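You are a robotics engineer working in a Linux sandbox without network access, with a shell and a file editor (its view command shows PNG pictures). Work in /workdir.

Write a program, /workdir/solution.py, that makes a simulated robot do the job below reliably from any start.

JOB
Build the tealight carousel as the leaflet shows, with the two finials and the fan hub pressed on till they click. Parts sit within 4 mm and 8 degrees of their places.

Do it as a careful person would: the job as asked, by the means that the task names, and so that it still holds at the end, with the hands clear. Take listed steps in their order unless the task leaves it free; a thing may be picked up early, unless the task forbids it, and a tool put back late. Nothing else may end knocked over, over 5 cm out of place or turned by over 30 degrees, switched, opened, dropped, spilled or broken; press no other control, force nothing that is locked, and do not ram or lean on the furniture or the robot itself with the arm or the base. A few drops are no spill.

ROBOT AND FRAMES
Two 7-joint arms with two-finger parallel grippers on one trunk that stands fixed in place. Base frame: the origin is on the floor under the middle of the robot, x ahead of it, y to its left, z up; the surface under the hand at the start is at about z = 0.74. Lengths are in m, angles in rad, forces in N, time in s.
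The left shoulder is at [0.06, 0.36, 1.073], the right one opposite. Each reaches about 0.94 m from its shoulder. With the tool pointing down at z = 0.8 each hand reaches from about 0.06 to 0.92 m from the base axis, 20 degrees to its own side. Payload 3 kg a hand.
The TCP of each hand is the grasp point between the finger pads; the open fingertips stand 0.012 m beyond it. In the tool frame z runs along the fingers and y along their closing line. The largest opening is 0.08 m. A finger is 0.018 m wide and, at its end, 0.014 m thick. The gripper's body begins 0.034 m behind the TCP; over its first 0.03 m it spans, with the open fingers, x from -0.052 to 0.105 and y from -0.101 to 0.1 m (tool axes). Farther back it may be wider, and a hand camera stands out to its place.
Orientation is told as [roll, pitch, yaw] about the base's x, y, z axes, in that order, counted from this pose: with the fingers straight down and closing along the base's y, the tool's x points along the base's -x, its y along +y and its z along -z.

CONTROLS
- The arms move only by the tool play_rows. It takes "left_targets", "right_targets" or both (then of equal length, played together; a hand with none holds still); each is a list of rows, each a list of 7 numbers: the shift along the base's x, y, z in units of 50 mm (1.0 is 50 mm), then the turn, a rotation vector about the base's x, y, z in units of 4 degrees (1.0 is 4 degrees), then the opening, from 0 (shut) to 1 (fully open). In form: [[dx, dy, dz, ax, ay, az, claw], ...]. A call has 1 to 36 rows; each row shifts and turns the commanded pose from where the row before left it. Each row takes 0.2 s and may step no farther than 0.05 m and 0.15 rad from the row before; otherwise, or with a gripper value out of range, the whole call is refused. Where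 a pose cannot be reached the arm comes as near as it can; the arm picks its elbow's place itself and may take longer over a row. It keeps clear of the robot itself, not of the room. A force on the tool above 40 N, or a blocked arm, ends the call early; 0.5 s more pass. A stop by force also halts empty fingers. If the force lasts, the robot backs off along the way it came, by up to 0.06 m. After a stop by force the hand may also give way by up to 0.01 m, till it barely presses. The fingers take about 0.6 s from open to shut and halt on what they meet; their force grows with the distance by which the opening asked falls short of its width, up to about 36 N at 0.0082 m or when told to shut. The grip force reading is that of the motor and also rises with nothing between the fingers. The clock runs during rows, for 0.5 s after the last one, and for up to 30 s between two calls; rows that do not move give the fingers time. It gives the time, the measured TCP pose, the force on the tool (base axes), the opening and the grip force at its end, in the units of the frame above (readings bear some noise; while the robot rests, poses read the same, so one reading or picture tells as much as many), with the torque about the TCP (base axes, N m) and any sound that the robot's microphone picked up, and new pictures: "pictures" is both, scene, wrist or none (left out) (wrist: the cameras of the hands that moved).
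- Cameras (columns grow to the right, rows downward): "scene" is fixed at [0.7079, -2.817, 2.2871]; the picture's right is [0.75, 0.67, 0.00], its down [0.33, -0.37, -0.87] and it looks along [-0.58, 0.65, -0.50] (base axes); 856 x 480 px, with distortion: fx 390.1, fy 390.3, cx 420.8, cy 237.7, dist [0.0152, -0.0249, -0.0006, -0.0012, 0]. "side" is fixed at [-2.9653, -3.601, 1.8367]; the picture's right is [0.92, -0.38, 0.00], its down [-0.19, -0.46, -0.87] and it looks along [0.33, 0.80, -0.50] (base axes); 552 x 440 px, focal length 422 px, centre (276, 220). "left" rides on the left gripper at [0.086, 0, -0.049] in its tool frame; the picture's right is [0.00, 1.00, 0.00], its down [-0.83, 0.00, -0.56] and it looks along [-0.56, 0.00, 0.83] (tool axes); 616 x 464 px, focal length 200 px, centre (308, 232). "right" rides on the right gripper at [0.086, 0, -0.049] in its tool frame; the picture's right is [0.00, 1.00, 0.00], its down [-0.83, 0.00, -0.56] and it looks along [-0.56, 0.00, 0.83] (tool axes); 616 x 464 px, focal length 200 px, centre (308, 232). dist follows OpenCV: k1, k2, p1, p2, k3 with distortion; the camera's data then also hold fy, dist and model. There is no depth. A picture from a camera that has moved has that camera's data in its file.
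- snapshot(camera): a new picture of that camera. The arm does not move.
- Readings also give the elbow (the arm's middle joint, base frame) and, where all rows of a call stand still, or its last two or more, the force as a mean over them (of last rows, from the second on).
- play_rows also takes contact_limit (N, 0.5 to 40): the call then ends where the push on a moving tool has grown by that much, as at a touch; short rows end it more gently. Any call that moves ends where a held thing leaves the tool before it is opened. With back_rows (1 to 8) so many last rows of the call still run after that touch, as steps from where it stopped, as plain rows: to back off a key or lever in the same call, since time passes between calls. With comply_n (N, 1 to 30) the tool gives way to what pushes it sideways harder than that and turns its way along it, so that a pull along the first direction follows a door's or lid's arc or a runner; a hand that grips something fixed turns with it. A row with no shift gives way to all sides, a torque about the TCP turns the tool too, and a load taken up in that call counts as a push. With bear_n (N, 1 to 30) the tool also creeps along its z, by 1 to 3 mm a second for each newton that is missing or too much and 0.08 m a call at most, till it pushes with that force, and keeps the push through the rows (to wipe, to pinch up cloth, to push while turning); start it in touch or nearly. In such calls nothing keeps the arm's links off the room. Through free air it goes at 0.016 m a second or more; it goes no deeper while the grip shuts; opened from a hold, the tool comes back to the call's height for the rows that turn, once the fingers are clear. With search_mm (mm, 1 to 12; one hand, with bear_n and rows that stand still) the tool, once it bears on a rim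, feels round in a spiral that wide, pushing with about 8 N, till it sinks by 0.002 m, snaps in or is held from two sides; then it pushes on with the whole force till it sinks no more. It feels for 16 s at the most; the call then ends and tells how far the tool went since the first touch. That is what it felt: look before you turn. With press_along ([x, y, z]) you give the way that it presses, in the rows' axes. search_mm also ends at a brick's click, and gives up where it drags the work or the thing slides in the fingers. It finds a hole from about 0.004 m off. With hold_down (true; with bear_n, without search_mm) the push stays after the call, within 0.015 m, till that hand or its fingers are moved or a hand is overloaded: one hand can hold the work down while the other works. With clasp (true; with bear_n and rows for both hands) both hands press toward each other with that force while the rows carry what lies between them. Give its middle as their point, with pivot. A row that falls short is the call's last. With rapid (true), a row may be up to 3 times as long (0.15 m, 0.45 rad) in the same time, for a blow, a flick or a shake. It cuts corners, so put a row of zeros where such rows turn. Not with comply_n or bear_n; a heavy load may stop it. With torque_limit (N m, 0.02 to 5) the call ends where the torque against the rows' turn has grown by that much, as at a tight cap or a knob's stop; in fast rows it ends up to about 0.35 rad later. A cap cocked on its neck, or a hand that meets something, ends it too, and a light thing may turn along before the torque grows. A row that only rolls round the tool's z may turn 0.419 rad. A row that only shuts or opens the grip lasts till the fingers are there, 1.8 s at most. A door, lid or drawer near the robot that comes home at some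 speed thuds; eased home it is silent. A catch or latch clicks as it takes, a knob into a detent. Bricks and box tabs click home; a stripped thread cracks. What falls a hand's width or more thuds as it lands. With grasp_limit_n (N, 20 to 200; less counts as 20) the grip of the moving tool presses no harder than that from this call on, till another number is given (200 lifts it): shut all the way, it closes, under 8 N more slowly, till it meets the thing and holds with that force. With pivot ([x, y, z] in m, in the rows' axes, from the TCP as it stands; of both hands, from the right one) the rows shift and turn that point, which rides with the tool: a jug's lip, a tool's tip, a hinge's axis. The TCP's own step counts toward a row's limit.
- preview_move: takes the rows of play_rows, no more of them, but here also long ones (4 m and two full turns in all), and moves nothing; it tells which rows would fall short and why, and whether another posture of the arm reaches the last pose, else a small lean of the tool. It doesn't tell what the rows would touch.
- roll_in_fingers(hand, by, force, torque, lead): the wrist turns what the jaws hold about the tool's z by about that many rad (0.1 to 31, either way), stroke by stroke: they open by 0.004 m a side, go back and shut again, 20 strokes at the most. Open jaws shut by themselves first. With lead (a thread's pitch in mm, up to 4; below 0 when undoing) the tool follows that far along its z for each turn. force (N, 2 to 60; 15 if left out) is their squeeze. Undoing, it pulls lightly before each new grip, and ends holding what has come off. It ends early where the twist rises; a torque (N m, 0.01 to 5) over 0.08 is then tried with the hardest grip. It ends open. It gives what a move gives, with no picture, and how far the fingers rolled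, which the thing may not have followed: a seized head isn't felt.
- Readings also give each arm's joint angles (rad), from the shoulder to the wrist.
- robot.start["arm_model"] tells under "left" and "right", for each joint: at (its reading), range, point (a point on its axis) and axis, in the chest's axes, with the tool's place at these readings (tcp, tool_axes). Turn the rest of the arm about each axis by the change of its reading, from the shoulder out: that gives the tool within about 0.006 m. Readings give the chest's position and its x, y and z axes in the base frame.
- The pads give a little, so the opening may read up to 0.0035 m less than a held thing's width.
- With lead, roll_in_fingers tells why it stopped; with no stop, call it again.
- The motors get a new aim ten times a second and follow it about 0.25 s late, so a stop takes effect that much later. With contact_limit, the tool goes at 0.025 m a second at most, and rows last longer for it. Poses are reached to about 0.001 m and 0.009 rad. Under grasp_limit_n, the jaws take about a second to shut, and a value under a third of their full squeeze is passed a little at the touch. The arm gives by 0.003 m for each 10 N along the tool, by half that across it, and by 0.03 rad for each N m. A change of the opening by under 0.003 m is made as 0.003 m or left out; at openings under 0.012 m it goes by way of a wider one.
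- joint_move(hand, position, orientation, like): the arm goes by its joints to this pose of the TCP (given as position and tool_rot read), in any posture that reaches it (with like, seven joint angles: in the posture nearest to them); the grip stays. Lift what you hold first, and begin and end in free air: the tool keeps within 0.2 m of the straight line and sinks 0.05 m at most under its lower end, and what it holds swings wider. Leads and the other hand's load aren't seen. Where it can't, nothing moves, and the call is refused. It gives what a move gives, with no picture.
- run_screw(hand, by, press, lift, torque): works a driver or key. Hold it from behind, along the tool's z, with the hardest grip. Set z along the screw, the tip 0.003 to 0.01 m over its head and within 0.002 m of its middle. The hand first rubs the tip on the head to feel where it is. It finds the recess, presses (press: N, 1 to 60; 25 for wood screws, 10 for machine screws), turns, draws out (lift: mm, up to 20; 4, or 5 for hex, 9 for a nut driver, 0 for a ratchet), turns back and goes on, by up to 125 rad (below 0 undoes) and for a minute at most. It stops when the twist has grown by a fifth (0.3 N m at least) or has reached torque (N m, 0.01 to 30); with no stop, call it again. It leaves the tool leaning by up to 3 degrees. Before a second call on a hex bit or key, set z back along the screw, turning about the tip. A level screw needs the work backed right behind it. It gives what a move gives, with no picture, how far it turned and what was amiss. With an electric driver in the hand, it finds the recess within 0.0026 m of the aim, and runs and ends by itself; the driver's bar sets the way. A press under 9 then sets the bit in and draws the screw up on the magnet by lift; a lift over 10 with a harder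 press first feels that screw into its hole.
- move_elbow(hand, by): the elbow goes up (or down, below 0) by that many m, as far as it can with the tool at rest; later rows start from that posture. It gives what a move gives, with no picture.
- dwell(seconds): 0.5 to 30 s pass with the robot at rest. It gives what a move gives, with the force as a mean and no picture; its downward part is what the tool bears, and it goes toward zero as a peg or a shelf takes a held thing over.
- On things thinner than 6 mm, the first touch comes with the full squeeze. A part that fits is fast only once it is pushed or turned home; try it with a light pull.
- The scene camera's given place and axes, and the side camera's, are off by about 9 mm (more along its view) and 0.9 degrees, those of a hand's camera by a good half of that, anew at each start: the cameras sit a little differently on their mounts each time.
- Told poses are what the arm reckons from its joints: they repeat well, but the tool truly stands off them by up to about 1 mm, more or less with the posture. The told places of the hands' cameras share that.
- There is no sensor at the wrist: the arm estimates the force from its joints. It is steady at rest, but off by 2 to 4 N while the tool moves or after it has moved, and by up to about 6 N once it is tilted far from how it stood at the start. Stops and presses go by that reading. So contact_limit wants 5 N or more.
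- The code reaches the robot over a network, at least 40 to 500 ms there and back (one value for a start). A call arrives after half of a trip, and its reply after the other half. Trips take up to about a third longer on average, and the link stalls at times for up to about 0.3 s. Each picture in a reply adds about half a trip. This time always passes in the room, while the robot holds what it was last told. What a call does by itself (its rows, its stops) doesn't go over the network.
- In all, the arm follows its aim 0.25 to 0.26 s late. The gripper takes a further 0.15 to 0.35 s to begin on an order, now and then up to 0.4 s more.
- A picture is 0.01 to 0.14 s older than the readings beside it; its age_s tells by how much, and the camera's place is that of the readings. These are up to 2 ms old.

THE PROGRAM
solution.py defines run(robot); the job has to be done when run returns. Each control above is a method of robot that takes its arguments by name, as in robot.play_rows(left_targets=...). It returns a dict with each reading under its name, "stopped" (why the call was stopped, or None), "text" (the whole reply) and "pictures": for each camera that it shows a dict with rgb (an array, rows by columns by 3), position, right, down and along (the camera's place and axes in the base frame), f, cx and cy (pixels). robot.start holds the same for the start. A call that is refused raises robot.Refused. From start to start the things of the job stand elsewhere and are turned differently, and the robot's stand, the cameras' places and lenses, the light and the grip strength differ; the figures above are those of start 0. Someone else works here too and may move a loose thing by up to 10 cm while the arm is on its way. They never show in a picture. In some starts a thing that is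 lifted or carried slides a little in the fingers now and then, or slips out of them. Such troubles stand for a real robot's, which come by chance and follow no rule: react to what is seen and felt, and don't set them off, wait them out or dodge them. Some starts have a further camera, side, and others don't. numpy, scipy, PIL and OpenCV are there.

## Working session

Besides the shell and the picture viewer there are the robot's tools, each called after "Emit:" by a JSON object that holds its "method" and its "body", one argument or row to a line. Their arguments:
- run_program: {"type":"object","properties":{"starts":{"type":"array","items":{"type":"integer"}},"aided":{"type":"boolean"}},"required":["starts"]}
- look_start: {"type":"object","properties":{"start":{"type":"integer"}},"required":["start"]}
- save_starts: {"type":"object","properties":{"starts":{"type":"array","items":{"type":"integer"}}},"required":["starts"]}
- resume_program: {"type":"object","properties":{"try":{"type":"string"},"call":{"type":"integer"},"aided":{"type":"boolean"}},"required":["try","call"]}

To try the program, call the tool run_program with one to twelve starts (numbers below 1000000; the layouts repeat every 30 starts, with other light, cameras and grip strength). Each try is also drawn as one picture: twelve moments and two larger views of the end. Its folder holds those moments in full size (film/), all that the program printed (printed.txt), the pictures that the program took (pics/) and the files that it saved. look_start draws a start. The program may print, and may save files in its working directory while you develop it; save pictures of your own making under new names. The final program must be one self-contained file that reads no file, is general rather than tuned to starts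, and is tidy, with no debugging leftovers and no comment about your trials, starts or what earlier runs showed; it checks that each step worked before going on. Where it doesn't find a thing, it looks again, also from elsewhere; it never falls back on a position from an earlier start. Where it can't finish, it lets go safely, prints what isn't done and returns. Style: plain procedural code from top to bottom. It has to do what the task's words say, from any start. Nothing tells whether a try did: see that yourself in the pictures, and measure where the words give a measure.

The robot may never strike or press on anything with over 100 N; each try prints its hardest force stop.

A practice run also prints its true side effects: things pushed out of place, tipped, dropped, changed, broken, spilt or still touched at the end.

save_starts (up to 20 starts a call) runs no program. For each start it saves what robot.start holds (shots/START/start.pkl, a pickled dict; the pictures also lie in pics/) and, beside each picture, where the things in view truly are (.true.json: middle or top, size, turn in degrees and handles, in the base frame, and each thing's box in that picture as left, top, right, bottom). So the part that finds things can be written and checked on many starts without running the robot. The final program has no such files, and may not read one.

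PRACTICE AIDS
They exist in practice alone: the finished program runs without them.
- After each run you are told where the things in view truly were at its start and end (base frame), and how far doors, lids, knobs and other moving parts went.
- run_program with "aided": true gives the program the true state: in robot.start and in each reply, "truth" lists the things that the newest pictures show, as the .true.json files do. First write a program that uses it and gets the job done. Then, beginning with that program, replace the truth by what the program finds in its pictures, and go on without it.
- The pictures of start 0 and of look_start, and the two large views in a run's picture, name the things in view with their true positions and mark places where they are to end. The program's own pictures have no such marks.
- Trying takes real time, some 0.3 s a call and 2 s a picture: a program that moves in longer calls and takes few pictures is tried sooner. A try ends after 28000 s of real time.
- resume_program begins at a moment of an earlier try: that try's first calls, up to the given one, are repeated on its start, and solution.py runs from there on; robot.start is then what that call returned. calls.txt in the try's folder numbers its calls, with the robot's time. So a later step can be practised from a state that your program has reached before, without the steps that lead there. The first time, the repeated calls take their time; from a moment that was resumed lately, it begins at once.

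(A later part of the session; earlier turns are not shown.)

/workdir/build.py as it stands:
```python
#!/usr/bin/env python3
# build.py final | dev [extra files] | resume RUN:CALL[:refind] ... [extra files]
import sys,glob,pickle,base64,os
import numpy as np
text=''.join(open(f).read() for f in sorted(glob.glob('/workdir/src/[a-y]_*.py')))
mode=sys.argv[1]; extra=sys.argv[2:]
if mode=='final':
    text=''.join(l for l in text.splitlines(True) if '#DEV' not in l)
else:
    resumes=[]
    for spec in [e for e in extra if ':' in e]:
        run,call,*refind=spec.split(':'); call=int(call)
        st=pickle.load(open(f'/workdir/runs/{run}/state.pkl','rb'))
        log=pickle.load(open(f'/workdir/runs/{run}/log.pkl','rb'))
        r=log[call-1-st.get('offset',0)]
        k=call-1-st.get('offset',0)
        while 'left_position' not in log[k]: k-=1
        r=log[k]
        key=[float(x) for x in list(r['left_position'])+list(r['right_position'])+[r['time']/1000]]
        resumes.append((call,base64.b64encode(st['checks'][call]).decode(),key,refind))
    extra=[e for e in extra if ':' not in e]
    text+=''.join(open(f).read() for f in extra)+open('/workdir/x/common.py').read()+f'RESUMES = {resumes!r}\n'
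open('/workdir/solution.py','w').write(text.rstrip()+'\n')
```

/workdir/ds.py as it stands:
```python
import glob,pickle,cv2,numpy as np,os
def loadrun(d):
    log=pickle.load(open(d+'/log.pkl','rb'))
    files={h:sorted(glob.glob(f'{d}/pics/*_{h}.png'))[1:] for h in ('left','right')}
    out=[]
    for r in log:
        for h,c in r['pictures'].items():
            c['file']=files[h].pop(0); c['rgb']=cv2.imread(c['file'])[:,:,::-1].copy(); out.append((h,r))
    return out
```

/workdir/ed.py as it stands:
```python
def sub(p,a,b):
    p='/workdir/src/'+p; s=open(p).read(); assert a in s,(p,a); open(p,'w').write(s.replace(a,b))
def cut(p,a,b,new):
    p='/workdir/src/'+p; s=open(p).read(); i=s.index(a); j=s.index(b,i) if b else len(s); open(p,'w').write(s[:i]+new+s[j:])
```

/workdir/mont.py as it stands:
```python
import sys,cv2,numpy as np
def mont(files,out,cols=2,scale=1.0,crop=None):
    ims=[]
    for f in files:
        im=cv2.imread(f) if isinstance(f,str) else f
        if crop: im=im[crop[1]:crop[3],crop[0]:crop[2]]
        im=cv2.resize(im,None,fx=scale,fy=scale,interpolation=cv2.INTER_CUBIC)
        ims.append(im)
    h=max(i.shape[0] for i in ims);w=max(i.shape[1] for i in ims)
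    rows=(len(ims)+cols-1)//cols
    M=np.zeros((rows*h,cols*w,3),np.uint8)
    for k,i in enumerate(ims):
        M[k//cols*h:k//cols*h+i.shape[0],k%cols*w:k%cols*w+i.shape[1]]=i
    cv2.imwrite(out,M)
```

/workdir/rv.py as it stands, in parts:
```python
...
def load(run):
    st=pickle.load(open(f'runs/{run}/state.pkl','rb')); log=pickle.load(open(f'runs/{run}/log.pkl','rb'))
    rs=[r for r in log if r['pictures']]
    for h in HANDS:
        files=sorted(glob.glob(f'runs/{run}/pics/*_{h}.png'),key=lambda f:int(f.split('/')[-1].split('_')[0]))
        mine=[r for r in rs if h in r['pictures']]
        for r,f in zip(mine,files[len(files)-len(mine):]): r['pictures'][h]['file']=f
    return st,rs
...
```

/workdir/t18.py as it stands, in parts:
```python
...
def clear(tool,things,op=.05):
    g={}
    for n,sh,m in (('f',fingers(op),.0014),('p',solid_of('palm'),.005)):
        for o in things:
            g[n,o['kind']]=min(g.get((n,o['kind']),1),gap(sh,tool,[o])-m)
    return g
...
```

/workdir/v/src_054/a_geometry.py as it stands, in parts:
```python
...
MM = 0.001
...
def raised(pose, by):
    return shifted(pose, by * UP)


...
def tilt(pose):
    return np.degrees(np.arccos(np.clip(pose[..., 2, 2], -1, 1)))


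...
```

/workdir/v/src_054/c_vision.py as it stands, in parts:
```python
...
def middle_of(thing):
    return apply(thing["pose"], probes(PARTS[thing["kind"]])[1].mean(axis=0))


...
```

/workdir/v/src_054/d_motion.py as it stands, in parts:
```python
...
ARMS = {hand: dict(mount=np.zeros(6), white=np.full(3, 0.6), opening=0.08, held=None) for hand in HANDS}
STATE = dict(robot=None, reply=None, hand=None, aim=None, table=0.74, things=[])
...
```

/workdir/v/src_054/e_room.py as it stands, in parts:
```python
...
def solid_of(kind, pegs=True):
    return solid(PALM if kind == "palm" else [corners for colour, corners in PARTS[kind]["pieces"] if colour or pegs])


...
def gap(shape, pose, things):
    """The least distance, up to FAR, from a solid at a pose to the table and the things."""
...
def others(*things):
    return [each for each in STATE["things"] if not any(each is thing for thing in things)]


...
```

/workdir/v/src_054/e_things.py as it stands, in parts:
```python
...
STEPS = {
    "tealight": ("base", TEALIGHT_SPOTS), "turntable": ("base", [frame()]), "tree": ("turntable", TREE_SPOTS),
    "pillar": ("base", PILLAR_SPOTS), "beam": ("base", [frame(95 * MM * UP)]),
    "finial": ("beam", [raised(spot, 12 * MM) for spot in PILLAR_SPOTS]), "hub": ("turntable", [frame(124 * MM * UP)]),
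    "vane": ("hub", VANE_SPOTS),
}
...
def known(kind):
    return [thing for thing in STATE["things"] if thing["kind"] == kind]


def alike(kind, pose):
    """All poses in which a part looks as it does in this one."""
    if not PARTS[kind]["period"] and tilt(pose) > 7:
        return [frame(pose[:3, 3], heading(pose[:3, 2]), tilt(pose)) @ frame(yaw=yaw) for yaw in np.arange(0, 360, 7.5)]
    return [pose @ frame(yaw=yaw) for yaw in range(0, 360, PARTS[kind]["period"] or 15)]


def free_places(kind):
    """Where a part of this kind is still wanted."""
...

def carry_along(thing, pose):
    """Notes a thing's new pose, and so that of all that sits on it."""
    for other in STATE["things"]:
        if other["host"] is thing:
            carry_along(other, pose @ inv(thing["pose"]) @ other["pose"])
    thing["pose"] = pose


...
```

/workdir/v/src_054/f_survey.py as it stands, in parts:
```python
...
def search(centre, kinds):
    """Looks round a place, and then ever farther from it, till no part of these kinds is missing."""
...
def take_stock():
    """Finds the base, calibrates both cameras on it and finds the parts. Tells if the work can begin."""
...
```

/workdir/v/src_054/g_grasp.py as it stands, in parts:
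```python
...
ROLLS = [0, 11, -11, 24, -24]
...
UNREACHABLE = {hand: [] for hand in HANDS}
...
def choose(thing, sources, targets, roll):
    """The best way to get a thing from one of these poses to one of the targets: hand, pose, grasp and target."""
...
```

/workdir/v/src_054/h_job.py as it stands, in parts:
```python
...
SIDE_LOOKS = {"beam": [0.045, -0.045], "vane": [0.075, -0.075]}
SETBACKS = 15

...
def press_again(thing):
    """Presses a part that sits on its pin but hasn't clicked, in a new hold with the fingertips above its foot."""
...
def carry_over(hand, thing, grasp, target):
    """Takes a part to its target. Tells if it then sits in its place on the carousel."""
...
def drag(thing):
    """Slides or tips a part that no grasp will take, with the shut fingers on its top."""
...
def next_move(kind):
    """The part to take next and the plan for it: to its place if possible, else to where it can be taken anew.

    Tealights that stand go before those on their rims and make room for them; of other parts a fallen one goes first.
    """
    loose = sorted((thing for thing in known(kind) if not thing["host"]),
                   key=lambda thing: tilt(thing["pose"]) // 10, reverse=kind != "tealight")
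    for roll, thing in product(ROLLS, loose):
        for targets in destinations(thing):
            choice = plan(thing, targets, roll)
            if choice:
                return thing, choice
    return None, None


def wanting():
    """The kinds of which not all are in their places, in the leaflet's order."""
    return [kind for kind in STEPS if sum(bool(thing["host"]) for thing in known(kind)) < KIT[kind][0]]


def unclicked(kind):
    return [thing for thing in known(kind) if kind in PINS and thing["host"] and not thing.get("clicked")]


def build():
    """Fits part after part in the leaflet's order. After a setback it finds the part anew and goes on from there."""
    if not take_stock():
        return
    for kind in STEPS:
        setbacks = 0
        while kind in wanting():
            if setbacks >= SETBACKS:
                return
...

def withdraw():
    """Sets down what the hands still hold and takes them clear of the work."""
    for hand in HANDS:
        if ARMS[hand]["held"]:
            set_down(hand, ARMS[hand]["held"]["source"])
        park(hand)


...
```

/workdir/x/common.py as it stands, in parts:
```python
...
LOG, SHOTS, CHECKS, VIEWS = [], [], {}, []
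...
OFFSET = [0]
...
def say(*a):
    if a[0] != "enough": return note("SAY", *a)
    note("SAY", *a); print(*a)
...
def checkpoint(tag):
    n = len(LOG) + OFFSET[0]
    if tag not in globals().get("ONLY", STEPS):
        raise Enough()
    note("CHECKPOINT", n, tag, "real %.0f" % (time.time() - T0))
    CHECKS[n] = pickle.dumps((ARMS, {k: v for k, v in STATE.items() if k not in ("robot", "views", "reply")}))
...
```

```bash
cd /workdir && n=$(grep -n "setback tree at call 350" runs/055_start185/notes.txt | cut -d: -f1 | head -1); sed -n "$n,\$p" runs/055_start185/notes.txt | grep -v "^choose tree roll.*inf" | grep "^choose\|SAY\|CHECK\|locate\|searched\|insert\|inspect\|preview\|True$\|bear" | uniq | cut -c1-170 | awk '!s[$0]++' | head -60
```

```text
SAY setback tree at call 350 
  cand tree True [-26.0741, -399.8496, -9.6228] 104 score 0.61 good 0.78 low 1.8 True
searched [0.5487, -0.2756, 0.9089] 4 {'hub': 1, 'finial': 2, 'tree': 3, 'turntable': 1, 'pillar': 2, 'beam': 1, 'vane': 6, 'tealight': 4}
CHECKPOINT 362 tree real 490
choose tree roll 0 5.01 left [0.389, -0.194, 0.776, -181.229, 59.179, 0.0] [0.522, 0.229, 0.782, -100.414, -27.0, 0.0] tilt 18
choose tree roll 0 5.97 right [0.606, -0.197, 0.779, 78.771, -34.179, 0.0] [0.52, 0.232, 0.78, 139.586, 52.0, 0.0] tilt 18
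choose tree roll 0 6.68 right [0.449, -0.021, 0.779, -61.229, -34.179, 0.0] [0.52, 0.232, 0.78, 139.586, 52.0, 0.0] tilt 18
choose tree roll 0 2.84 left [0.464, -0.105, 0.78, -105.0, 15.0, 0.0] [0.546, 0.123, 0.797, -85.961, 14.69, -0.318] tilt 0
locate tree 2 0.79 [-1.0, 0.2, -0.5, 0.0, 0.0, -0.0] [0.4637, -0.1026, 0.758] tilt 0.0
inspect tree 0.79 [0.3, -0.1, -0.2, -0.0, 0.5, -0.0]
locate turntable 2 0.94 [-0.7, 0.5, -0.2, 0.1, -2.7, -1.0] [0.5272, 0.151, 0.7604] tilt 2.4
inspect tree 0.72 [-0.2, 0.2, -0.1, -0.2, -0.8, -0.0]
locate turntable 3 0.94 [-0.0, 0.1, 0.1, 0.0, 0.0, 0.0] [0.5272, 0.1511, 0.7606] tilt 2.4
  #389 p l 18 {'bear_n': 10, 'press_along': [0, 0, -1]} t=704.8 [0.5442, 0.1219, 0.7941] [2.3, 15.0, -86.4] F [2.1, 2.1, 9.7] w 0.0224 30.4    
inserted tree [1.4377, -0.9151, -3.2519]
locate tree 1 0.72 [0.7, -0.3, -1.0, 0.2, 2.4, -0.0] [0.5442, 0.1249, 0.7748] tilt 0.0
CHECKPOINT 392 tree real 558
choose tree roll 0 3.93 left [0.389, -0.194, 0.776, -181.229, 59.179, 0.0] [0.544, 0.184, 0.795, -133.654, -43.515, 2.618] tilt 2
choose tree roll 0 6.08 right [0.606, -0.197, 0.779, 78.771, -34.179, 0.0] [0.52, 0.232, 0.78, 139.586, 52.0, 0.0] tilt 18
choose tree roll 0 6.79 right [0.449, -0.021, 0.779, -61.229, -34.179, 0.0] [0.52, 0.232, 0.78, 139.586, 52.0, 0.0] tilt 18
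choose tree roll 0 4.33 right [0.538, -0.293, 0.758, -21.229, -4.179, 0.0] [0.447, -0.101, 0.774, 78.771, -4.179, 0.0] tilt 104
locate tree 2 0.79 [0.5, -0.1, -1.7, 0.0, 1.5, 0.7] [0.5277, -0.259, 0.7554] tilt 102.8
SAY drag tree at call 403 [0.023, -0.039, 0.0]
  #404 p r 8 {'bear_n': 6, 'press_along': [0, 0, -1]} t=763.0 [0.5183, -0.2552, 0.7767] [1.3, 0.7, 60.9] F [0.6, -0.2, 6.4] w 0.0 23.6    
  #405 p r 26 {'bear_n': 6, 'press_along': [0, 0, -1]} t=768.8 [0.5434, -0.2997, 0.7535] [1.5, 0.6, 60.5] F [2.2, 1.1, -0.6] w 0.0 23.9    
  cand tree True [-28.9836, -405.6804, -7.9905] 125 score 0.69 good 0.52 low 0.5 True
  cand tree True [-30.4007, -406.7319, -7.7834] 86 score 0.57 good 0.57 low -0.4 True
  cand tree True [-28.6981, -406.8355, -10.0124] 104 score 0.63 good 0.82 low 1.1 True
searched [0.5024, -0.2495, 0.7491] 4 {'hub': 1, 'finial': 2, 'tree': 3, 'turntable': 1, 'pillar': 2, 'beam': 1, 'vane': 6, 'tealight': 4}
CHECKPOINT 418 tree real 696
choose tree roll 0 4.06 left [0.389, -0.194, 0.776, -174.417, 59.042, 0.0] [0.544, 0.184, 0.795, -133.654, -43.515, 2.618] tilt 2
choose tree roll 0 5.96 right [0.606, -0.197, 0.779, 85.583, -34.042, 0.0] [0.52, 0.232, 0.78, 139.586, 52.0, 0.0] tilt 18
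choose tree roll 0 6.61 right [0.449, -0.021, 0.779, -54.417, -34.042, 0.0] [0.52, 0.232, 0.78, 139.586, 52.0, 0.0] tilt 18
choose tree roll 0 4.21 right [0.536, -0.299, 0.757, -14.417, -4.042, 0.0] [0.501, -0.19, 0.774, 65.583, -4.042, 0.0] tilt 104
locate tree 2 0.86 [-0.1, -0.3, -0.5, 0.6, 1.0, 0.4] [0.5255, -0.2632, 0.7561] tilt 103.0
SAY drag tree at call 427 [0.023, -0.039, 0.0]
  #428 p r 8 {'bear_n': 6, 'press_along': [0, 0, -1]} t=839.2 [0.5163, -0.2611, 0.7764] [0.9, 0.0, 60.5] F [0.4, 0.4, 5.4] w 0.0 23.8    
  #429 p r 26 {'bear_n': 6, 'press_along': [0, 0, -1]} t=845.0 [0.5406, -0.3054, 0.7565] [1.1, 0.1, 60.6] F [0.9, 0.9, 0.2] w 0.0 23.6    
  cand tree False [-24.4886, -424.1149, 4.1042] 0 score 0.48 good 0.40 low -11.6 True
  cand tree False [-24.4667, -423.9867, 3.8155] 0 score 0.47 good 0.39 low -11.9 True
  cand tree True [-32.1155, -424.0356, -9.6633] 122 score 0.67 good 0.50 low -0.3 True
  cand tree True [-32.3095, -424.0489, -9.2023] 101 score 0.53 good 0.88 low 1.6 True
searched [0.4993, -0.2565, 0.7498] 4 {'hub': 1, 'finial': 2, 'tree': 3, 'turntable': 1, 'pillar': 2, 'beam': 1, 'vane': 6, 'tealight': 4}
CHECKPOINT 442 tree real 826
choose tree roll 0 3.84 left [0.389, -0.194, 0.775, -179.267, 60.624, 0.0] [0.544, 0.183, 0.795, -133.362, -38.52, 2.427] tilt 2
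choose tree roll 0 2.35 right [0.511, -0.273, 0.757, 0.733, -0.624, 0.0] [0.397, -0.194, 0.774, 0.733, -0.624, 0.0] tilt 101
locate tree 2 0.86 [-0.5, -0.0, 1.0, 0.3, -2.6, 0.2] [0.5228, -0.2731, 0.7569] tilt 103.2
inspect tree 0.87 [0.2, -0.4, -0.5, 0.1, 0.3, -0.0]
SAY setback tree at call 461 shunt
  cand tree False [-136.8004, -344.3119, 22.3053] 0 score 0.40 good 0.34 low 6.6 True
  cand tree True [-145.2013, -344.1429, 7.6979] 106 score 0.57 good 0.80 low 18.8 True
searched [0.3818, -0.1941, 0.7692] 4 {'hub': 1, 'finial': 2, 'tree': 3, 'turntable': 1, 'pillar': 2, 'beam': 1, 'vane': 6, 'tealight': 4}
CHECKPOINT 473 tree real 856
choose tree roll 0 4.21 left [0.389, -0.193, 0.776, -178.997, 61.139, 0.0] [0.544, 0.184, 0.795, -133.654, -43.515, 2.618] tilt 2
  preview left hand would fall short: row 21, 22, 23, 24, 25, 26, 27, 28, 29, 30 (row 21: the arm would meet the other arm; short by 0.043 m and 0.192 rad; another postur
locate tree 1 0.78 [-0.7, -0.7, -1.5, 0.4, -4.3, 0.0] [0.409, -0.1937, 0.7737] tilt 110.5
inspect tree 0.44 [0.2, -0.1, 0.3, 0.6, -0.4, -0.6]
locate turntable 2 0.93 [1.1, 0.7, 0.1, 2.6, 1.9, 0.7] [0.5282, 0.1518, 0.7607] tilt 2.5
inspect tree 0.48 [0.5, 0.6, -0.5, -0.4, 2.0, 0.3]
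locate turntable 3 0.9 [0.0, 0.1, -0.0, 0.1, -0.1, -0.1] [0.5283, 0.1519, 0.7607] tilt 2.7
```

```bash
cd /workdir && cat > t40.py <<'E'
# margins: does a direct plan survive a lower / shifted measure? t40.py RUN...
from rv import *
import dev,sys,time,pickle,re
dev.note=lambda *a:None
for run in sys.argv[1:]:
    st=pickle.load(open(f'runs/{run}/state.pkl','rb'))
    kinds={int(l.split()[1]):l.split()[2] for l in open(f'runs/{run}/notes.txt') if l.startswith('CHECKPOINT')}
    out=[]
    for call,kind in kinds.items():
        arms,state=pickle.loads(st['checks'][call]); ARMS.update(arms); STATE.update(state)
        loose=[x for x in known(kind) if not x['host'] and tilt(x['pose'])<10]
        if not loose: continue
        poses=[x['pose'] for x in loose]; ok=None
        for dz in (4,3,2,1,0):
            for x,p in zip(loose,poses): x['pose']=raised(p,-dz*MM)
            if any(choose(x,alike(kind,x['pose']),free_places(kind),0) for x in loose): ok=dz; break
        if ok!=4: out.append('%s@%d:%s'%(kind,call,ok))
    print(run,' '.join(out),flush=True)
E
nproc; ls runs | grep ^055 | xargs -P 4 -n 1 timeout 550 python3 t40.py
```

```text
2
055_start188 finial@409:1 finial@436:1 vane@641:3
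055_start187 finial@417:1 finial@444:1 vane@499:3 vane@529:3 vane@559:3 vane@589:3 vane@619:3 vane@650:2
055_start185 finial@591:0 finial@618:0 vane@673:3 vane@703:3 vane@733:3 vane@763:3 vane@793:2 vane@824:2
055_start186 finial@436:None finial@463:None finial@495:0 finial@522:None finial@534:0
055_start189 finial@432:2 finial@460:2 vane@579:3 vane@609:3 vane@639:3 vane@669:3
055_start190 finial@411:1 finial@438:1 vane@495:3 vane@527:2 vane@557:2 vane@587:2 vane@618:2 vane@648:2
055_start191 finial@411:1 finial@438:1 vane@495:3 vane@527:3 vane@557:3 vane@587:3 vane@617:3 vane@648:2
055_start192 finial@434:1 finial@460:1 vane@517:3 vane@549:3 vane@579:3 vane@609:3 vane@639:2 vane@669:2
055_start193 finial@372:2 finial@401:2 vane@461:3 vane@493:3 vane@523:3 vane@553:3 vane@583:3 vane@613:3
055_start194 finial@421:2 finial@449:2 vane@507:3 vane@539:3 vane@569:3 vane@599:3 vane@629:3 vane@659:3
055_start195 finial@381:1 finial@409:1 finial@431:1
055_start196 finial@437:1 finial@464:1 vane@522:3 vane@554:3 vane@584:3 vane@614:3 vane@644:3 vane@674:3
```

```bash
cd /workdir && python3 - <<'E'
from ed import *
sub('e_things.py','''def carry_along(thing, pose):''','''def unsink(thing):
    """Corrects the pose of a part that stands on a tray but was measured as a little sunk into it."""
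    for tray in known("tray") + known("rack"):
        pose = thing["pose"]
        sunk = -gap(solid_of(thing["kind"], False), pose, [tray])
        if 0 < sunk < 0.005 and tilt(pose) < 7 and pose[2, 3] > tray["pose"][2, 3] - 0.005:
            thing["pose"] = raised(pose, sunk)


def carry_along(thing, pose):''')
sub('e_things.py','''def alike(kind, pose):''','''def loose(kind):
    return [thing for thing in known(kind) if not thing["host"]]


def alike(kind, pose):''')
sub('h_job.py','''    loose = sorted((thing for thing in known(kind) if not thing["host"]),
                   key=lambda thing: tilt(thing["pose"]) // 10, reverse=kind != "tealight")
    for roll, thing in product(ROLLS, loose):
''','''    queue = sorted(loose(kind), key=lambda thing: tilt(thing["pose"]) // 10, reverse=kind != "tealight")
    for thing in queue:
        unsink(thing)
    for roll, thing in product(ROLLS, queue):
''')
cut('h_job.py','def build():','def withdraw','''def unblock(kind, again):
    """Finds a part that no grasp will take anew. It drags the part first if it has fallen over or this didn't help."""
    for poses in UNREACHABLE.values():
        poses.clear()
    thing = (loose(kind) + known("base"))[0]
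    if thing["kind"] == kind:
        if again or tilt(thing["pose"]) > 10:
            drag(thing)
        STATE["things"] = others(thing)
    search(middle_of(thing), [kind])


def fit_all(kind):
    """Fits the parts of a kind. After a setback it finds the part anew and goes on. Tells if all are in place."""
    setbacks, blocked = 0, False
    while kind in wanting() and setbacks < SETBACKS:
        checkpoint(kind)  #DEV
        thing, choice = next_move(kind)
        if choice is None:
            setbacks += 4
            unblock(kind, blocked)
        else:
            hand, thing["pose"], grasp, target = choice
            if not carry_over(hand, thing, grasp, target):
                setbacks += 1
                say("setback", kind, "at call", len(LOG) + OFFSET[0], "shunt" if target["host"] is None else "")  #DEV
                STATE["things"] = others(thing)
                search(middle_of(thing), [kind])
        blocked = choice is None
    for thing in unclicked(kind):
        press_again(thing)
    return kind not in wanting()


def build():
    """Finds the kit and goes through the leaflet's steps as far as they succeed."""
    if take_stock():
        for kind in STEPS:
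            if not fit_all(kind):
                break


''')
sub('h_job.py','SETBACKS = 15','SETBACKS = 18')
E
grep -n "loose" src/*.py | cut -c1-140; sed -i 's/if any(choose(x,alike/for x in loose: unsink(x)\n            if any(choose(x,alike/; s/^        loose=/        ls=/; s/in loose/in ls/g; s/not loose/not ls/; s/zip(loose/zip(ls/' t40.py; ./build.py dev; cat dev.py | head; ls runs | grep ^055 | head -4 | xargs -P 2 -n 1 timeout 550 python3 t40.py
```

```text
src/e_things.py:18:def loose(kind):
src/h_job.py:263:    queue = sorted(loose(kind), key=lambda thing: tilt(thing["pose"]) // 10, reverse=kind != "tealight")
src/h_job.py:287:    thing = (loose(kind) + known("base"))[0]
import glob,sys,time,pickle
exec(''.join(open(f).read() for f in sorted(glob.glob('/workdir/src/[a-y]_*.py'))))
from ds import loadrun
from mont import mont
np.set_printoptions(precision=2,suppress=True,linewidth=170)
def draw(view,items,scale=3,pad=25,span=2,gain=None):
    "items: [(part,pose)] ; crop around them, rot180"
    P=np.vstack([o[2] for part,pose in items for o in outlines(view,part,pose)])
    x0,y0=np.clip(P.min(0)-pad,0,[600,450]).astype(int);x1,y1=np.clip(P.max(0)+pad,[x0+8,y0+8],[616,464]).astype(int)
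    im=np.clip(view['rgb'][y0:y1,x0:x1,::-1]*(gain or 170/255/view['white'].mean()),0,255).astype('u1')
055_start186 finial@436:3 finial@463:2 finial@522:2
055_start185 
055_start188 
055_start187 
```

```bash
cd /workdir && for s in 189:129 192:135 194:84 194:158 195:417; do r=055_start${s%:*}; c=${s#*:}; echo "== $s"; n=$(grep -n "setback .* at call $c" runs/$r/notes.txt | cut -d: -f1 | head -1); m=$(head -$n runs/$r/notes.txt | grep -n CHECKPOINT | tail -1 | cut -d: -f1); sed -n "$m,$((n+25))p" runs/$r/notes.txt | grep "^choose\|SAY\|locate\|searched\|insert\|inspect\|preview\|True$\|shown\|stopped\|support\|pin\|felt" | cut -c1-160 | head -16; done
```

```text
== 189:129
choose tealight roll 0 1.39 left [0.725, 0.333, 0.763, -30.0, 0.0, 0.0] [0.468, 0.006, 0.775, -79.107, 0.0, 0.0] tilt 0
locate tealight 2 0.4 [0.8, -1.0, 2.4, 0.0, 0.0, 0.0] [0.7261, 0.3319, 0.7436] tilt 0.0
   shown 244 0.41
   shown 145 0.0
SAY setback tealight at call 129 
  cand tealight False [270.3102, 284.6745, -3.2353] 0 score 0.95 good 0.73 low 2.4 True
searched [0.7259, 0.3326, 0.7562] 4 {'hub': 1, 'finial': 2, 'tree': 3, 'turntable': 1, 'pillar': 2, 'beam': 1, 'vane': 6, 'tealight': 4}
choose tealight roll 0 2.01 left [0.799, 0.335, 0.764, -75.0, 0.0, 0.0] [0.468, 0.006, 0.775, -79.107, 0.0, 0.0] tilt 0
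locate tealight 1 0.79 [-0.2, 1.2, 1.6, 0.0, 0.0, 0.0] [0.7985, 0.3361, 0.7437] tilt 0.0
   shown 108 0.79
   shown 108 0.79
== 192:135
choose tealight roll 0 0.98 left [0.515, 0.218, 0.78, -60.0, 0.0, 0.0] [0.444, 0.011, 0.775, -92.299, 0.0, 0.0] tilt 0
locate tealight 2 0.87 [0.2, 0.6, -0.0, 0.0, 0.0, 0.0] [0.515, 0.2188, 0.7587] tilt 0.0
   shown 297 0.88
   shown 127 0.92
SAY setback tealight at call 135 
   shown 370 0.66
  cand tealight False [-77.3949, 175.302, 13.6606] 0 score 0.73 good 0.94 low 18.8 True
searched [0.5156, 0.2184, 0.7739] 4 {'hub': 1, 'finial': 2, 'tree': 3, 'turntable': 1, 'pillar': 2, 'beam': 1, 'vane': 6, 'tealight': 4}
choose tealight roll 0 1.39 left [0.345, 0.213, 0.781, -75.0, 0.0, 0.0] [0.444, 0.011, 0.775, -92.299, 0.0, 0.0] tilt 0
locate tealight 2 0.81 [0.2, 1.2, 1.0, 0.0, 0.0, 0.0] [0.3457, 0.2145, 0.7602] tilt 0.0
   shown 302 0.82
   shown 129 0.86
== 194:84
choose tealight roll 0 1.84 left [0.793, 0.358, 0.762, -45.0, 0.0, 0.0] [0.565, 0.011, 0.774, -76.365, 0.0, 0.0] tilt 0
locate tealight 2 0.84 [0.2, -0.3, -0.7, 0.0, 0.0, 0.0] [0.7937, 0.3581, 0.7398] tilt 0.0
   shown 223 0.84
   shown 132 0.73
  #82 p l 22  t=167.1 [0.6837, 0.1289, 0.8603] [0.1, 0.2, -64.0] F [0.2, 1.0, -0.8] w 0.0 27.7 stopped in row 14 (left hand): the held thing left the tool; the 
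SAY setback tealight at call 84 
   shown 732 0.93
  cand tealight False [76.3139, 101.2542, -3.802] 0 score 0.84 good 0.97 low 1.2 True
searched [0.6839, 0.1285, 0.8539] 4 {'hub': 1, 'finial': 2, 'tree': 3, 'turntable': 1, 'pillar': 2, 'beam': 1, 'vane': 6, 'tealight': 4}
choose tealight roll 0 1.01 left [0.554, 0.218, 0.78, -60.0, 0.0, 0.0] [0.565, 0.011, 0.774, -76.365, 0.0, 0.0] tilt 0
locate tealight 2 0.85 [-0.2, 0.8, -0.0, 0.0, 0.0, 0.0] [0.554, 0.2184, 0.7585] tilt 0.0
   shown 316 0.85
   shown 134 0.9
== 194:158
choose tealight roll 0 1.16 left [0.492, 0.2, 0.78, -60.0, 0.0, 0.0] [0.681, 0.105, 0.775, -61.3, 0.0, 0.0] tilt 0
locate tealight 2 0.52 [-0.5, 0.9, -0.7, 0.0, 0.0, 0.0] [0.4912, 0.2006, 0.7578] tilt 0.0
   shown 312 0.51
   shown 133 0.13
SAY setback tealight at call 158 
  cand tealight False [-95.8315, 175.0433, 13.5894] 0 score 0.74 good 0.92 low 19.2 True
searched [0.492, 0.1992, 0.7735] 4 {'hub': 1, 'finial': 2, 'tree': 3, 'turntable': 1, 'pillar': 2, 'beam': 1, 'vane': 6, 'tealight': 4}
choose tealight roll 0 1.99 left [0.699, 0.159, 0.762, -120.0, 0.0, 0.0] [0.681, 0.105, 0.775, -61.3, 0.0, 0.0] tilt 0
locate tealight 2 0.86 [0.1, 0.6, 1.3, 0.0, 0.0, 0.0] [0.6989, 0.1594, 0.742] tilt 0.0
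   shown 274 0.88
   shown 91 0.93
== 195:417
choose finial roll 0 1.71 left [0.533, -0.145, 0.773, -90.0, 0.0, 0.0] [0.669, 0.029, 0.881, -74.752, 0.0, 0.0] tilt 0
locate finial 2 0.0 [0.0, 0.0, 0.0, 0.0, 0.0, 0.0] [0.5328, -0.1447, 0.7584] tilt 0.0
   shown 85 0.0
SAY setback finial at call 417 
   shown 492 0.78
  cand finial False [-160.6504, -303.3012, 9.6126] 0 score 0.79 good 0.99 low 19.1 True
searched [0.5329, -0.1448, 0.7688] 4 {'hub': 1, 'finial': 2, 'tree': 3, 'turntable': 1, 'pillar': 2, 'beam': 1, 'vane': 6, 'tealight': 4}
choose finial roll 0 1.58 right [0.508, -0.194, 0.774, 60.0, 0.0, 0.0] [0.669, 0.029, 0.881, 75.248, 0.0, 0.0] tilt 0
locate finial 2 0.89 [0.4, -0.2, -0.0, 0.0, 0.0, 0.0] [0.5081, -0.1941, 0.7586] tilt 0.0
   shown 79 0.89
   shown 38 1.0
```

```bash
cd /workdir && ./nv.py 055_start192 128 136 | cut -c1-220; sed -n 1,400p src/c_vision.py
```

```text
  #128 p l 7  t=226.6 [0.5149 0.2177 0.8205] [0.0 -0.1 -59.9] F [-1.5 -0.7 -1.3] w 0.0498 0.0
  #129 p l 2  t=227.8 [0.5148 0.2178 0.8202] [-0.1 -0.1 -60.0] F [-1.4 0.0 -1.5] w 0.0498 0.1    PIC35
locate tealight 2 0.87 [0.2 0.6 -0.0 0.0 0.0 0.0] [0.515 0.2188 0.7587] tilt 0.0
   shown 297 0.88
   shown 127 0.92
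  #131 p l 5  t=229.9 [0.5152 0.2188 0.8102] [-0.1 -0.1 -60.0] F [0.7 1.3 -0.4] w 0.0498 0.2
  #132 p l 7 {contact_limit: 7} t=232.0 [0.5153 0.2191 0.7794] [-0.1 -0.1 -59.9] F [-0.6 1.0 -0.6] w 0.0498 0.0
  #133 p l 2  t=233.8 [0.5153 0.219 0.7796] [-0.1 -0.1 -59.9] F [-0.6 1.1 -0.6] w 0.0 26.7
  #134 p l 2  t=235.5 [0.5153 0.219 0.7796] [-0.1 -0.1 -59.9] F [-0.6 0.9 -0.6] w 0.0498 0.1
  #135 p l 6  t=237.4 [0.515 0.2187 0.8147] [-0.1 -0.1 -59.9] F [0.6 1.3 0.5] w 0.0498 0.0
SAY setback tealight at call 135
# ---------------------------------------------------------------- seeing

CAMERA_PLACE = np.array([0.086, 0.0, -0.049])
FINGERS_DOWN = np.diag([-1.0, 1.0, -1.0, 1.0])
FINGER = [block((-9.5, 9.5), (0, 14), (12.7, -5)),
          np.vstack([block((-10, 10), (6, 15), [-5]), block((-11, 11), (13, 27), (-18, -36))])]


def tool_of(reply, hand):
    roll, pitch, yaw = np.degrees(reply[hand + "_tool_rot"])
    return frame(reply[hand + "_position"], yaw, pitch, roll) @ FINGERS_DOWN


def make_view(reply, picture, hand, mount, white):
    axes = Rotation.from_matrix(np.c_[picture["right"], picture["down"], picture["along"]]).as_matrix()
    view = dict(hand=hand, tool=tool_of(reply, hand), opening=reply[hand + "_width"], axes=axes, f=picture["f"],
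                centre=np.array([picture["cx"], picture["cy"]]) - 0.5, rgb=np.uint8(picture["rgb"]),
                white=np.float32(white), maps={})
    return aim_view(view, mount)


def project(view, points):
    local = (points - view["camera"][:3, 3]) @ view["camera"][:3, :3]
    return view["centre"] + view["f"] * local[..., :2] / np.maximum(local[..., 2:], 0.005)


def sample(image, pixels):
    """An 8-bit image's values, from 0 to 1, at pixel positions of any shape; 0 outside it."""
    flat = np.clip(pixels, -9, 9999).reshape(-1, 2).astype(np.float32)
    grid = np.pad(flat, ((0, 512 - len(flat) % 512), (0, 0))).reshape(-1, 512, 2)
    values = cv2.remap(image, grid, None, cv2.INTER_LINEAR) / np.float32(255)
    return values.reshape(-1, *image.shape[2:])[:len(flat)].reshape(pixels.shape[:-1] + image.shape[2:])


def finger_pieces(opening):
    return [(corners + [0, opening / 2, 0]) * [1, side, 1] for corners in FINGER for side in (1, -1)]


def place_camera(view, mount):
    view["camera"] = np.eye(4)
    view["camera"][:3, :3] = view["axes"] @ Rotation.from_rotvec(mount[3:], degrees=True).as_matrix()
    view["camera"][:3, 3] = apply(view["tool"], CAMERA_PLACE + mount[:3])


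def masked(view, pieces):
    """The view with these pieces, given by their corners in the room, left out of account."""
    free = view["free"].copy()
    for corners in pieces:
        hull = cv2.convexHull(np.clip(project(view, corners), -9999, 9999).round().astype(np.int32))
        cv2.fillConvexPoly(free, hull, 0)
        cv2.polylines(free, [hull], True, 0, 2)
    return dict(view, free=free)


def aim_view(view, mount):
    """Corrects the view's camera by its mounting error and masks the hand out of the picture."""
    place_camera(view, mount)
    view["free"] = np.pad(np.full(np.array(view["rgb"].shape[:2]) - 8, 255, np.uint8), 4)
    hand = finger_pieces(view["opening"]) + [block((-21, 21), (-102, 102), (-35, -70))]
    view["free"] = masked(view, [apply(view["tool"], piece) for piece in hand])["free"]
    return view


def likeness(view, colour):
    """An 8-bit image of how well the picture matches a colour."""
    if colour not in view["maps"]:
        soft = cv2.GaussianBlur(view["rgb"] / np.float32(255), (0, 0), 1.0) / view["white"] + 0.04
        light = soft.mean(axis=2)
        if colour == "dark":
            match = 1 / (1 + (light / cv2.GaussianBlur(light, (0, 0), 7) / 0.7) ** 4)
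        elif colour == "edge":
            match = 1 - 1 / (1 + (cv2.dilate(np.hypot(*np.gradient(np.log(light))), None) / 0.035) ** 2)
        else:
            red, blue, tolerance, least, most = COLOURS[colour]
            distance = np.hypot(np.log(soft[..., 0] / soft[..., 1]) - red, np.log(soft[..., 2] / soft[..., 1]) - blue)
            match = np.clip(0.5 + 5 * np.minimum(light - least, most - light), 0, 1) / (1 + (distance / tolerance) ** 4)
        view["maps"][colour] = np.uint8(255 * match + 0.5)
    return view["maps"][colour]


def trace(view, pose, corners):
    """Points along a convex piece's outline in the picture: in the part's frame, as pixels, and their normals."""
    pixels = project(view, apply(pose, corners))
    order = cv2.convexHull(pixels.astype(np.float32), returnPoints=False)[:, 0]
    order = np.r_[order, order[0]]
    sides = np.diff(pixels[order], axis=0)
    lengths = norm(sides, axis=1) + 1e-9
    ends = np.cumsum(lengths)
    along = np.linspace(0, ends[-1], int(np.clip(ends[-1] / 2.5, 10, 160)), endpoint=False) + 1e-6
    side = np.minimum(np.searchsorted(ends, along), len(ends) - 1)
    share = (1 - (ends[side] - along) / lengths[side])[:, None]
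    points = corners[order[side]] * (1 - share) + corners[order[side + 1]] * share
    normals = sides[side][:, ::-1] * [1, -1] / lengths[side, None]
    return points, project(view, apply(pose, points)), normals


def covered(pixels, outline):
    """Which pixels lie within a traced outline."""
    _, rim, normals = outline
    return ((pixels[:, None] - rim) * normals).sum(axis=2).max(axis=1) < 0


def outlines(view, part, pose):
    """The visible outlines of a part as (colour, points, pixels, normals)."""
    traces = [trace(view, pose, corners) for _, corners in part["pieces"]]
    result = []
    for (colour, _), own in zip(part["pieces"], traces):
        keep = np.ones(len(own[0]), bool)
        for other in traces:
            if other is not own:
                keep &= ~covered(own[1] + 0.3 * own[2], other)
        if colour in COLOURS:
            result.append((colour, *(array[keep] for array in own)))
    for colour, corners, side in [("dark", hole, 1) for hole in part["holes"]] + part.get("faces", []):
        sight = view["camera"][:3, 3] - apply(pose, corners.mean(axis=0))
        if side * sight @ pose[:3, 2] > (0.15 if colour == "wax" else 0.45) * norm(sight):
            result.append((colour, *trace(view, pose, corners)))
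    return result


def find_edges(view, part, pose, span):
    """Looks up to span pixels across the part's outline for its true edge.

    Gives one row for each outline point in view: the point (3), its edge's pixel (2), the normal (2) and a weight.
    """
    rows = [np.zeros((0, 8))]
    offsets = np.arange(-span - 2.5, span + 2.6, 0.5)
    for colour, points, pixels, normals in outlines(view, part, pose):
        seen = sample(view["free"], pixels) > 0.99
        if not seen.any():
            continue
        points, pixels, normals = points[seen], pixels[seen], normals[seen]
        across = pixels[:, None] + normals[:, None] * offsets[:, None]
        along = normals[:, None, ::-1] * [0.8, -0.8]
        rgb = sum(sample(view["rgb"], across + side * along) for side in (-1, 0, 1)) / (3 * view["white"])
        match = sample(likeness(view, colour), across) * sample(view["free"], across)
        change = norm(rgb[:, 6:-2] - rgb[:, 2:-6], axis=2)
        strength = change * match[:, :-8] * (1.0 if colour == "metal" else 1.15 - match[:, 8:])
        peaks = (change[:, 1:-1] >= change[:, :-2]) & (change[:, 1:-1] >= change[:, 2:])
        strength = strength[:, 1:-1] * peaks * sample(view["free"], across[:, 9:-1])
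        best = np.argmax(strength / (1 + (offsets[5:-5] / span) ** 2), axis=1)
        index = np.arange(len(best))
        before, at, after = (change[index, best + k] for k in range(3))
        offset = offsets[best + 5] + 0.25 * np.clip((after - before) / (2 * at - before - after + 1e-9), -1, 1)
        contrast = strength[index, best] / (0.2 + 0.8 * np.minimum(rgb[index, best + 5].mean(axis=1), 1))
        weight = np.clip((contrast - 0.02) / 0.06, 0, 1)
        rows.append(np.c_[points, pixels + normals * offset[:, None], normals, weight])
    return np.vstack(rows)


def misfit(view, pose, edges):
    """How many pixels each outline point lies off its edge."""
    return ((project(view, apply(pose, edges[:, :3])) - edges[:, 3:5]) * edges[:, 5:7]).sum(axis=1)


def support(views, pose, edges):
    """The share of the outline in view that lies on an edge of the right colour."""
    good = np.concatenate([rows[:, 7] * (np.abs(misfit(view, pose, rows)) < 1.0) for view, rows in zip(views, edges)])
    return good.sum() / max(len(good), 20)


def robust(errors, scale):
    return np.sign(errors) * scale * np.sqrt(np.log1p((errors / scale) ** 2))


def fit(views, part, pose, play, spans=(6, 3, 2), pivot=None):
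    """Moves a part onto its edges in the views. Gives its pose and its support.

    play tells how far it may be off along (mm) and about (degrees) the axes of pivot, by default those of the room.
    """
    play = np.array(play, float) * [MM, MM, MM, 1, 1, 1]
    free = np.eye(6)[:, play > 0] * play[:, None]
    values = np.zeros(free.shape[1])
    pivot = frame(pose[:3, 3]) if pivot is None else pivot
    offset = inv(pivot) @ pose

    def moved(trial):
        return pivot @ nudged(np.eye(4), free @ trial) @ offset

    def errors(trial):
        now = moved(trial)
        return np.concatenate([rows[:, 7] * robust(misfit(view, now, rows), span / 4)
                               for view, rows in zip(views, edges)] + [trial])

    for span in spans:
        edges = [find_edges(view, part, moved(values), span) for view in views]
        values = least_squares(errors, values, max_nfev=8).x
    return moved(values), support(views, moved(values), edges)


def colour_score(views, colour, points, facing=None):
    """The mean match with a colour over points (... x n x 3) in all views that show them, or their face."""
    total = weight = 0
    for view in views:
        pixels = project(view, points)
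        free = sample(view["free"], pixels)
        sight = view["camera"][:3, 3] - points[..., 0, :]
        distance = norm(sight, axis=-1)
        trust = np.minimum(0.3 / distance, 1) ** 2
        if facing is not None:
            trust = trust * np.clip(((sight * facing).sum(axis=-1) / distance - 0.15) / 0.2, 0, 1)
        total = total + trust * (free * sample(likeness(view, colour), pixels)).sum(axis=-1)
        weight = weight + trust * free.sum(axis=-1)
    return total / (weight + 0.15 * points.shape[-2])


def spin_onto_holes(views, part, pose, least=0.0):
    """The pose turned about its own axis till its holes lie on dark spots, if any show well enough."""
    middles = np.array([hole.mean(axis=0) for hole in part["holes"]])
    yaws = np.arange(-part["period"] / 2 - 2, part["period"] / 2 + 2.1)
    scores = colour_score(views, "dark", np.array([apply(pose @ frame(yaw=yaw), middles) for yaw in yaws]))
    scores = np.convolve(scores, np.full(5, 0.2), "valid") - 0.0004 * np.abs(yaws[2:-2])
    note("   spin", round(scores.max(), 2), yaws[2 + np.argmax(scores)])  #DEV
    return pose @ frame(yaw=yaws[2 + np.argmax(scores)]) if scores.max() > least else pose


def lean_onto_spindle(views, pose):
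    """The turntable's pose leaned, within the play of its pin, till its spindle lies on brass."""
    upright = frame(pose[:3, 3], heading(pose[:3, 0]))
    leans = lattice([0, 0, 0], [4, 4, 0], 0.25)
    points = np.vstack([ring(2.2, z)[::7] for z in range(60, 131, 14)]) @ upright[:3, :3].T
    turns = Rotation.from_rotvec(leans, degrees=True).as_matrix()
    scores = colour_score(views, "brass", pose[:3, 3] + points @ turns.swapaxes(1, 2))
    best = leans[scores >= scores.max() - 0.02].mean(axis=0)
    return nudged(upright, np.r_[0, 0, 0, best]) if scores.max() > 0.3 else pose


def measure(views, part, pose, play, pivot=None):
    """Fits a part to the views from a pose that is nearly right. Gives its pose and its support."""
    if part["holes"] and part["period"] < 180:
        pose = fit(views, dict(part, holes=[]), pose, [*play[:5], 0], (8, 4), pivot)[0]
        pose = spin_onto_holes(views, part, pose, 0.5)
    return fit(views, part, pose, play, (8, 5, 4, 3, 2), pivot)


def along_axis(part, pose):
    axis = toward(0) if part["period"] >= 180 else UP
    return [pose @ frame(by * MM * axis) for by in (0, 8, -8, 16, -16)]


def best_fit(views, part, starts, play, pivot=None):
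    """Measures a part from the first of these poses and, if that leaves doubt, from the others too."""
    pose, good = measure(views, part, starts[0], play, pivot)
    rivals = [measure(views, part, start, play, pivot) for start in starts[1:] if good < 0.62]
    return max([(pose, good)] + [rival for rival in rivals if rival[1] > good + 0.2], key=itemgetter(1))


def solve_mount(views, base):
    """Finds how the camera truly sits on the hand from several views of the base.

    Gives the mounting error, the base's pose and its support.
    """
    scale = np.array([10 * MM] * 3 + [1.0] * 3 + [20 * MM, 20 * MM, 5 * MM, 10.0])
    values = np.zeros(10)

    def arrange(trial):
        trial = trial * scale
        for view in views:
            place_camera(view, trial[:6])
        return nudged(base, np.r_[trial[6:9], 0, 0, trial[9]])

    for span in (28, 10, 4, 3, 2, 2):
        pose = arrange(values)
        for view in views:
            aim_view(view, values[:6] * scale[:6])
        if span == 3:
            spun = spin_onto_holes(views, PARTS["base"], pose)
            base[:3, :3], pose = spun[:3, :3], spun
        part = PARTS["base"] if span <= 3 else dict(PARTS["base"], holes=[])
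        edges = [find_edges(view, part, pose, span) for view in views]

        def errors(trial):
            moved = arrange(trial)
            return np.concatenate([rows[:, 7] * robust(misfit(view, moved, rows), span / 4)
                                   for view, rows in zip(views, edges)] + [trial])

        values = least_squares(errors, values, max_nfev=15).x
    pose = arrange(values)
    return values[:6] * scale[:6], pose, support(views, pose, edges)


def probes(part):
    """The colour by which a part is found, and points within it that must show that colour."""
    colour = part.get("shows", part["pieces"][0][0])
    if "inside" in part:
        return colour, part["inside"]
    own = [corners for each, corners in part["pieces"] if each == colour]
    pick = np.random.default_rng(0)
    return colour, np.vstack([corners.mean(axis=0) + share * pick.permutation(corners - corners.mean(axis=0))[:count]
                              for corners in own for share, count in ((0.9, 24 // len(own)), (0.5, 12 // len(own)))])


def pose_scores(views, part, places, turns):
    """How well the part shows with the middle of its probes at these places and turned by these matrices."""
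    colour, inside = probes(part)
    facing = part["facing"] * turns[..., 2] if "facing" in part else None
    offsets = [points - inside.mean(axis=0) for points in (inside, part.get("outside")) if points is not None]
    scores = [colour_score(views, colour, places[..., None, :] + each @ turns.swapaxes(-1, -2), facing)
              for each in offsets]
    return scores[0] - sum(scores[1:])


def climb(views, part, place, turn, play):
    """Betters a rough pose by trying poses round it."""
    dice = np.random.default_rng(0)
    for size in (1.0, 0.6, 0.35, 0.2):
        steps = np.vstack([np.zeros(6), dice.uniform(-size, size, (150, 6)) * play])
        places = place + MM * steps[:, :3]
        turns = Rotation.from_rotvec(steps[:, 3:], degrees=True).as_matrix() @ turn
        scores = pose_scores(views, part, places, turns)
        best = np.argmax(np.where(scores >= scores.max() - 0.01, -norm(
            places - places[scores >= scores.max() - 0.01].mean(axis=0), axis=1), -np.inf))
        place, turn = places[best], turns[best]
    pose = np.eye(4)
    pose[:3, :3], pose[:3, 3] = turn, place - turn @ probes(part)[1].mean(axis=0)
    return pose, scores[best]


def attitudes(part, tumbled):
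    """The ways in which a part may lie, as rotation matrices."""
    yaws = np.arange(0, 360, 20)
    if not tumbled:
        angles = [(0, 0, yaw) for yaw in np.arange(0, part["period"] if part["period"] >= 180 else 1, 10)]
    elif "lies" in part:
        angles = [(0, part["lies"], yaw) for yaw in yaws]
    elif part["period"] >= 180:
        angles = list(product(range(0, part["period"], 45), (0, 30), yaws))
    else:
        angles = [(0, 0, 0), (180, 0, 0)] + [(0, pitch, yaw) for pitch in range(23, 160, 22) for yaw in yaws]
    return Rotation.from_euler("xyz", angles, degrees=True).as_matrix()


def lattice(centre, reach, step):
    axes = [middle + np.arange(-span, span + 1e-6, step) for middle, span in zip(centre, reach)]
    return np.stack(np.meshgrid(*axes, indexing="ij"), axis=-1).reshape(-1, 3)


def corners_of(thing):
    return [apply(thing["pose"], corners) for _, corners in PARTS[thing["kind"]]["pieces"]]


def middle_of(thing):
    return apply(thing["pose"], probes(PARTS[thing["kind"]])[1].mean(axis=0))


def find_flat(views, kind, places, yaws):
    """The pose of the base, a tray or the leaflet among these places and yaws, and how well it shows there."""
    part = PARTS[kind]
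    turns = Rotation.from_euler("z", np.array(yaws, float)[:, None], degrees=True).as_matrix()
    middles = places[:, None] + turns @ part["inside"].mean(axis=0)
    scores = pose_scores(views, part, middles, turns)
    place, turn = np.unravel_index(np.argmax(scores), scores.shape)
    return climb(views, part, middles[place, turn], turns[turn], [10, 10, 0, 0, 0, 4])


def resting(height):
    """Whether a part whose lowest point is this high lies on the table, on a tray, or on the base or in its recess."""
    return (np.abs(height - STATE["table"]) < 0.0035) | (np.abs(height - STATE["table"] - 0.0175) < 0.0055)
```

```bash
cd /workdir && ./build.py final && awk 'length>120' solution.py | wc -l; grep -c "" solution.py; grep -n "note(\|record(\|say(\|checkpoint\|LOG\|open(" solution.py; python3 -m pyflakes solution.py 2>&1 | head; python3 -c "import solution" && cp -r src v/src_056 && cp solution.py v/solution_056.py
```

```text
0
1697
python3.13: No module named pyflakes
```

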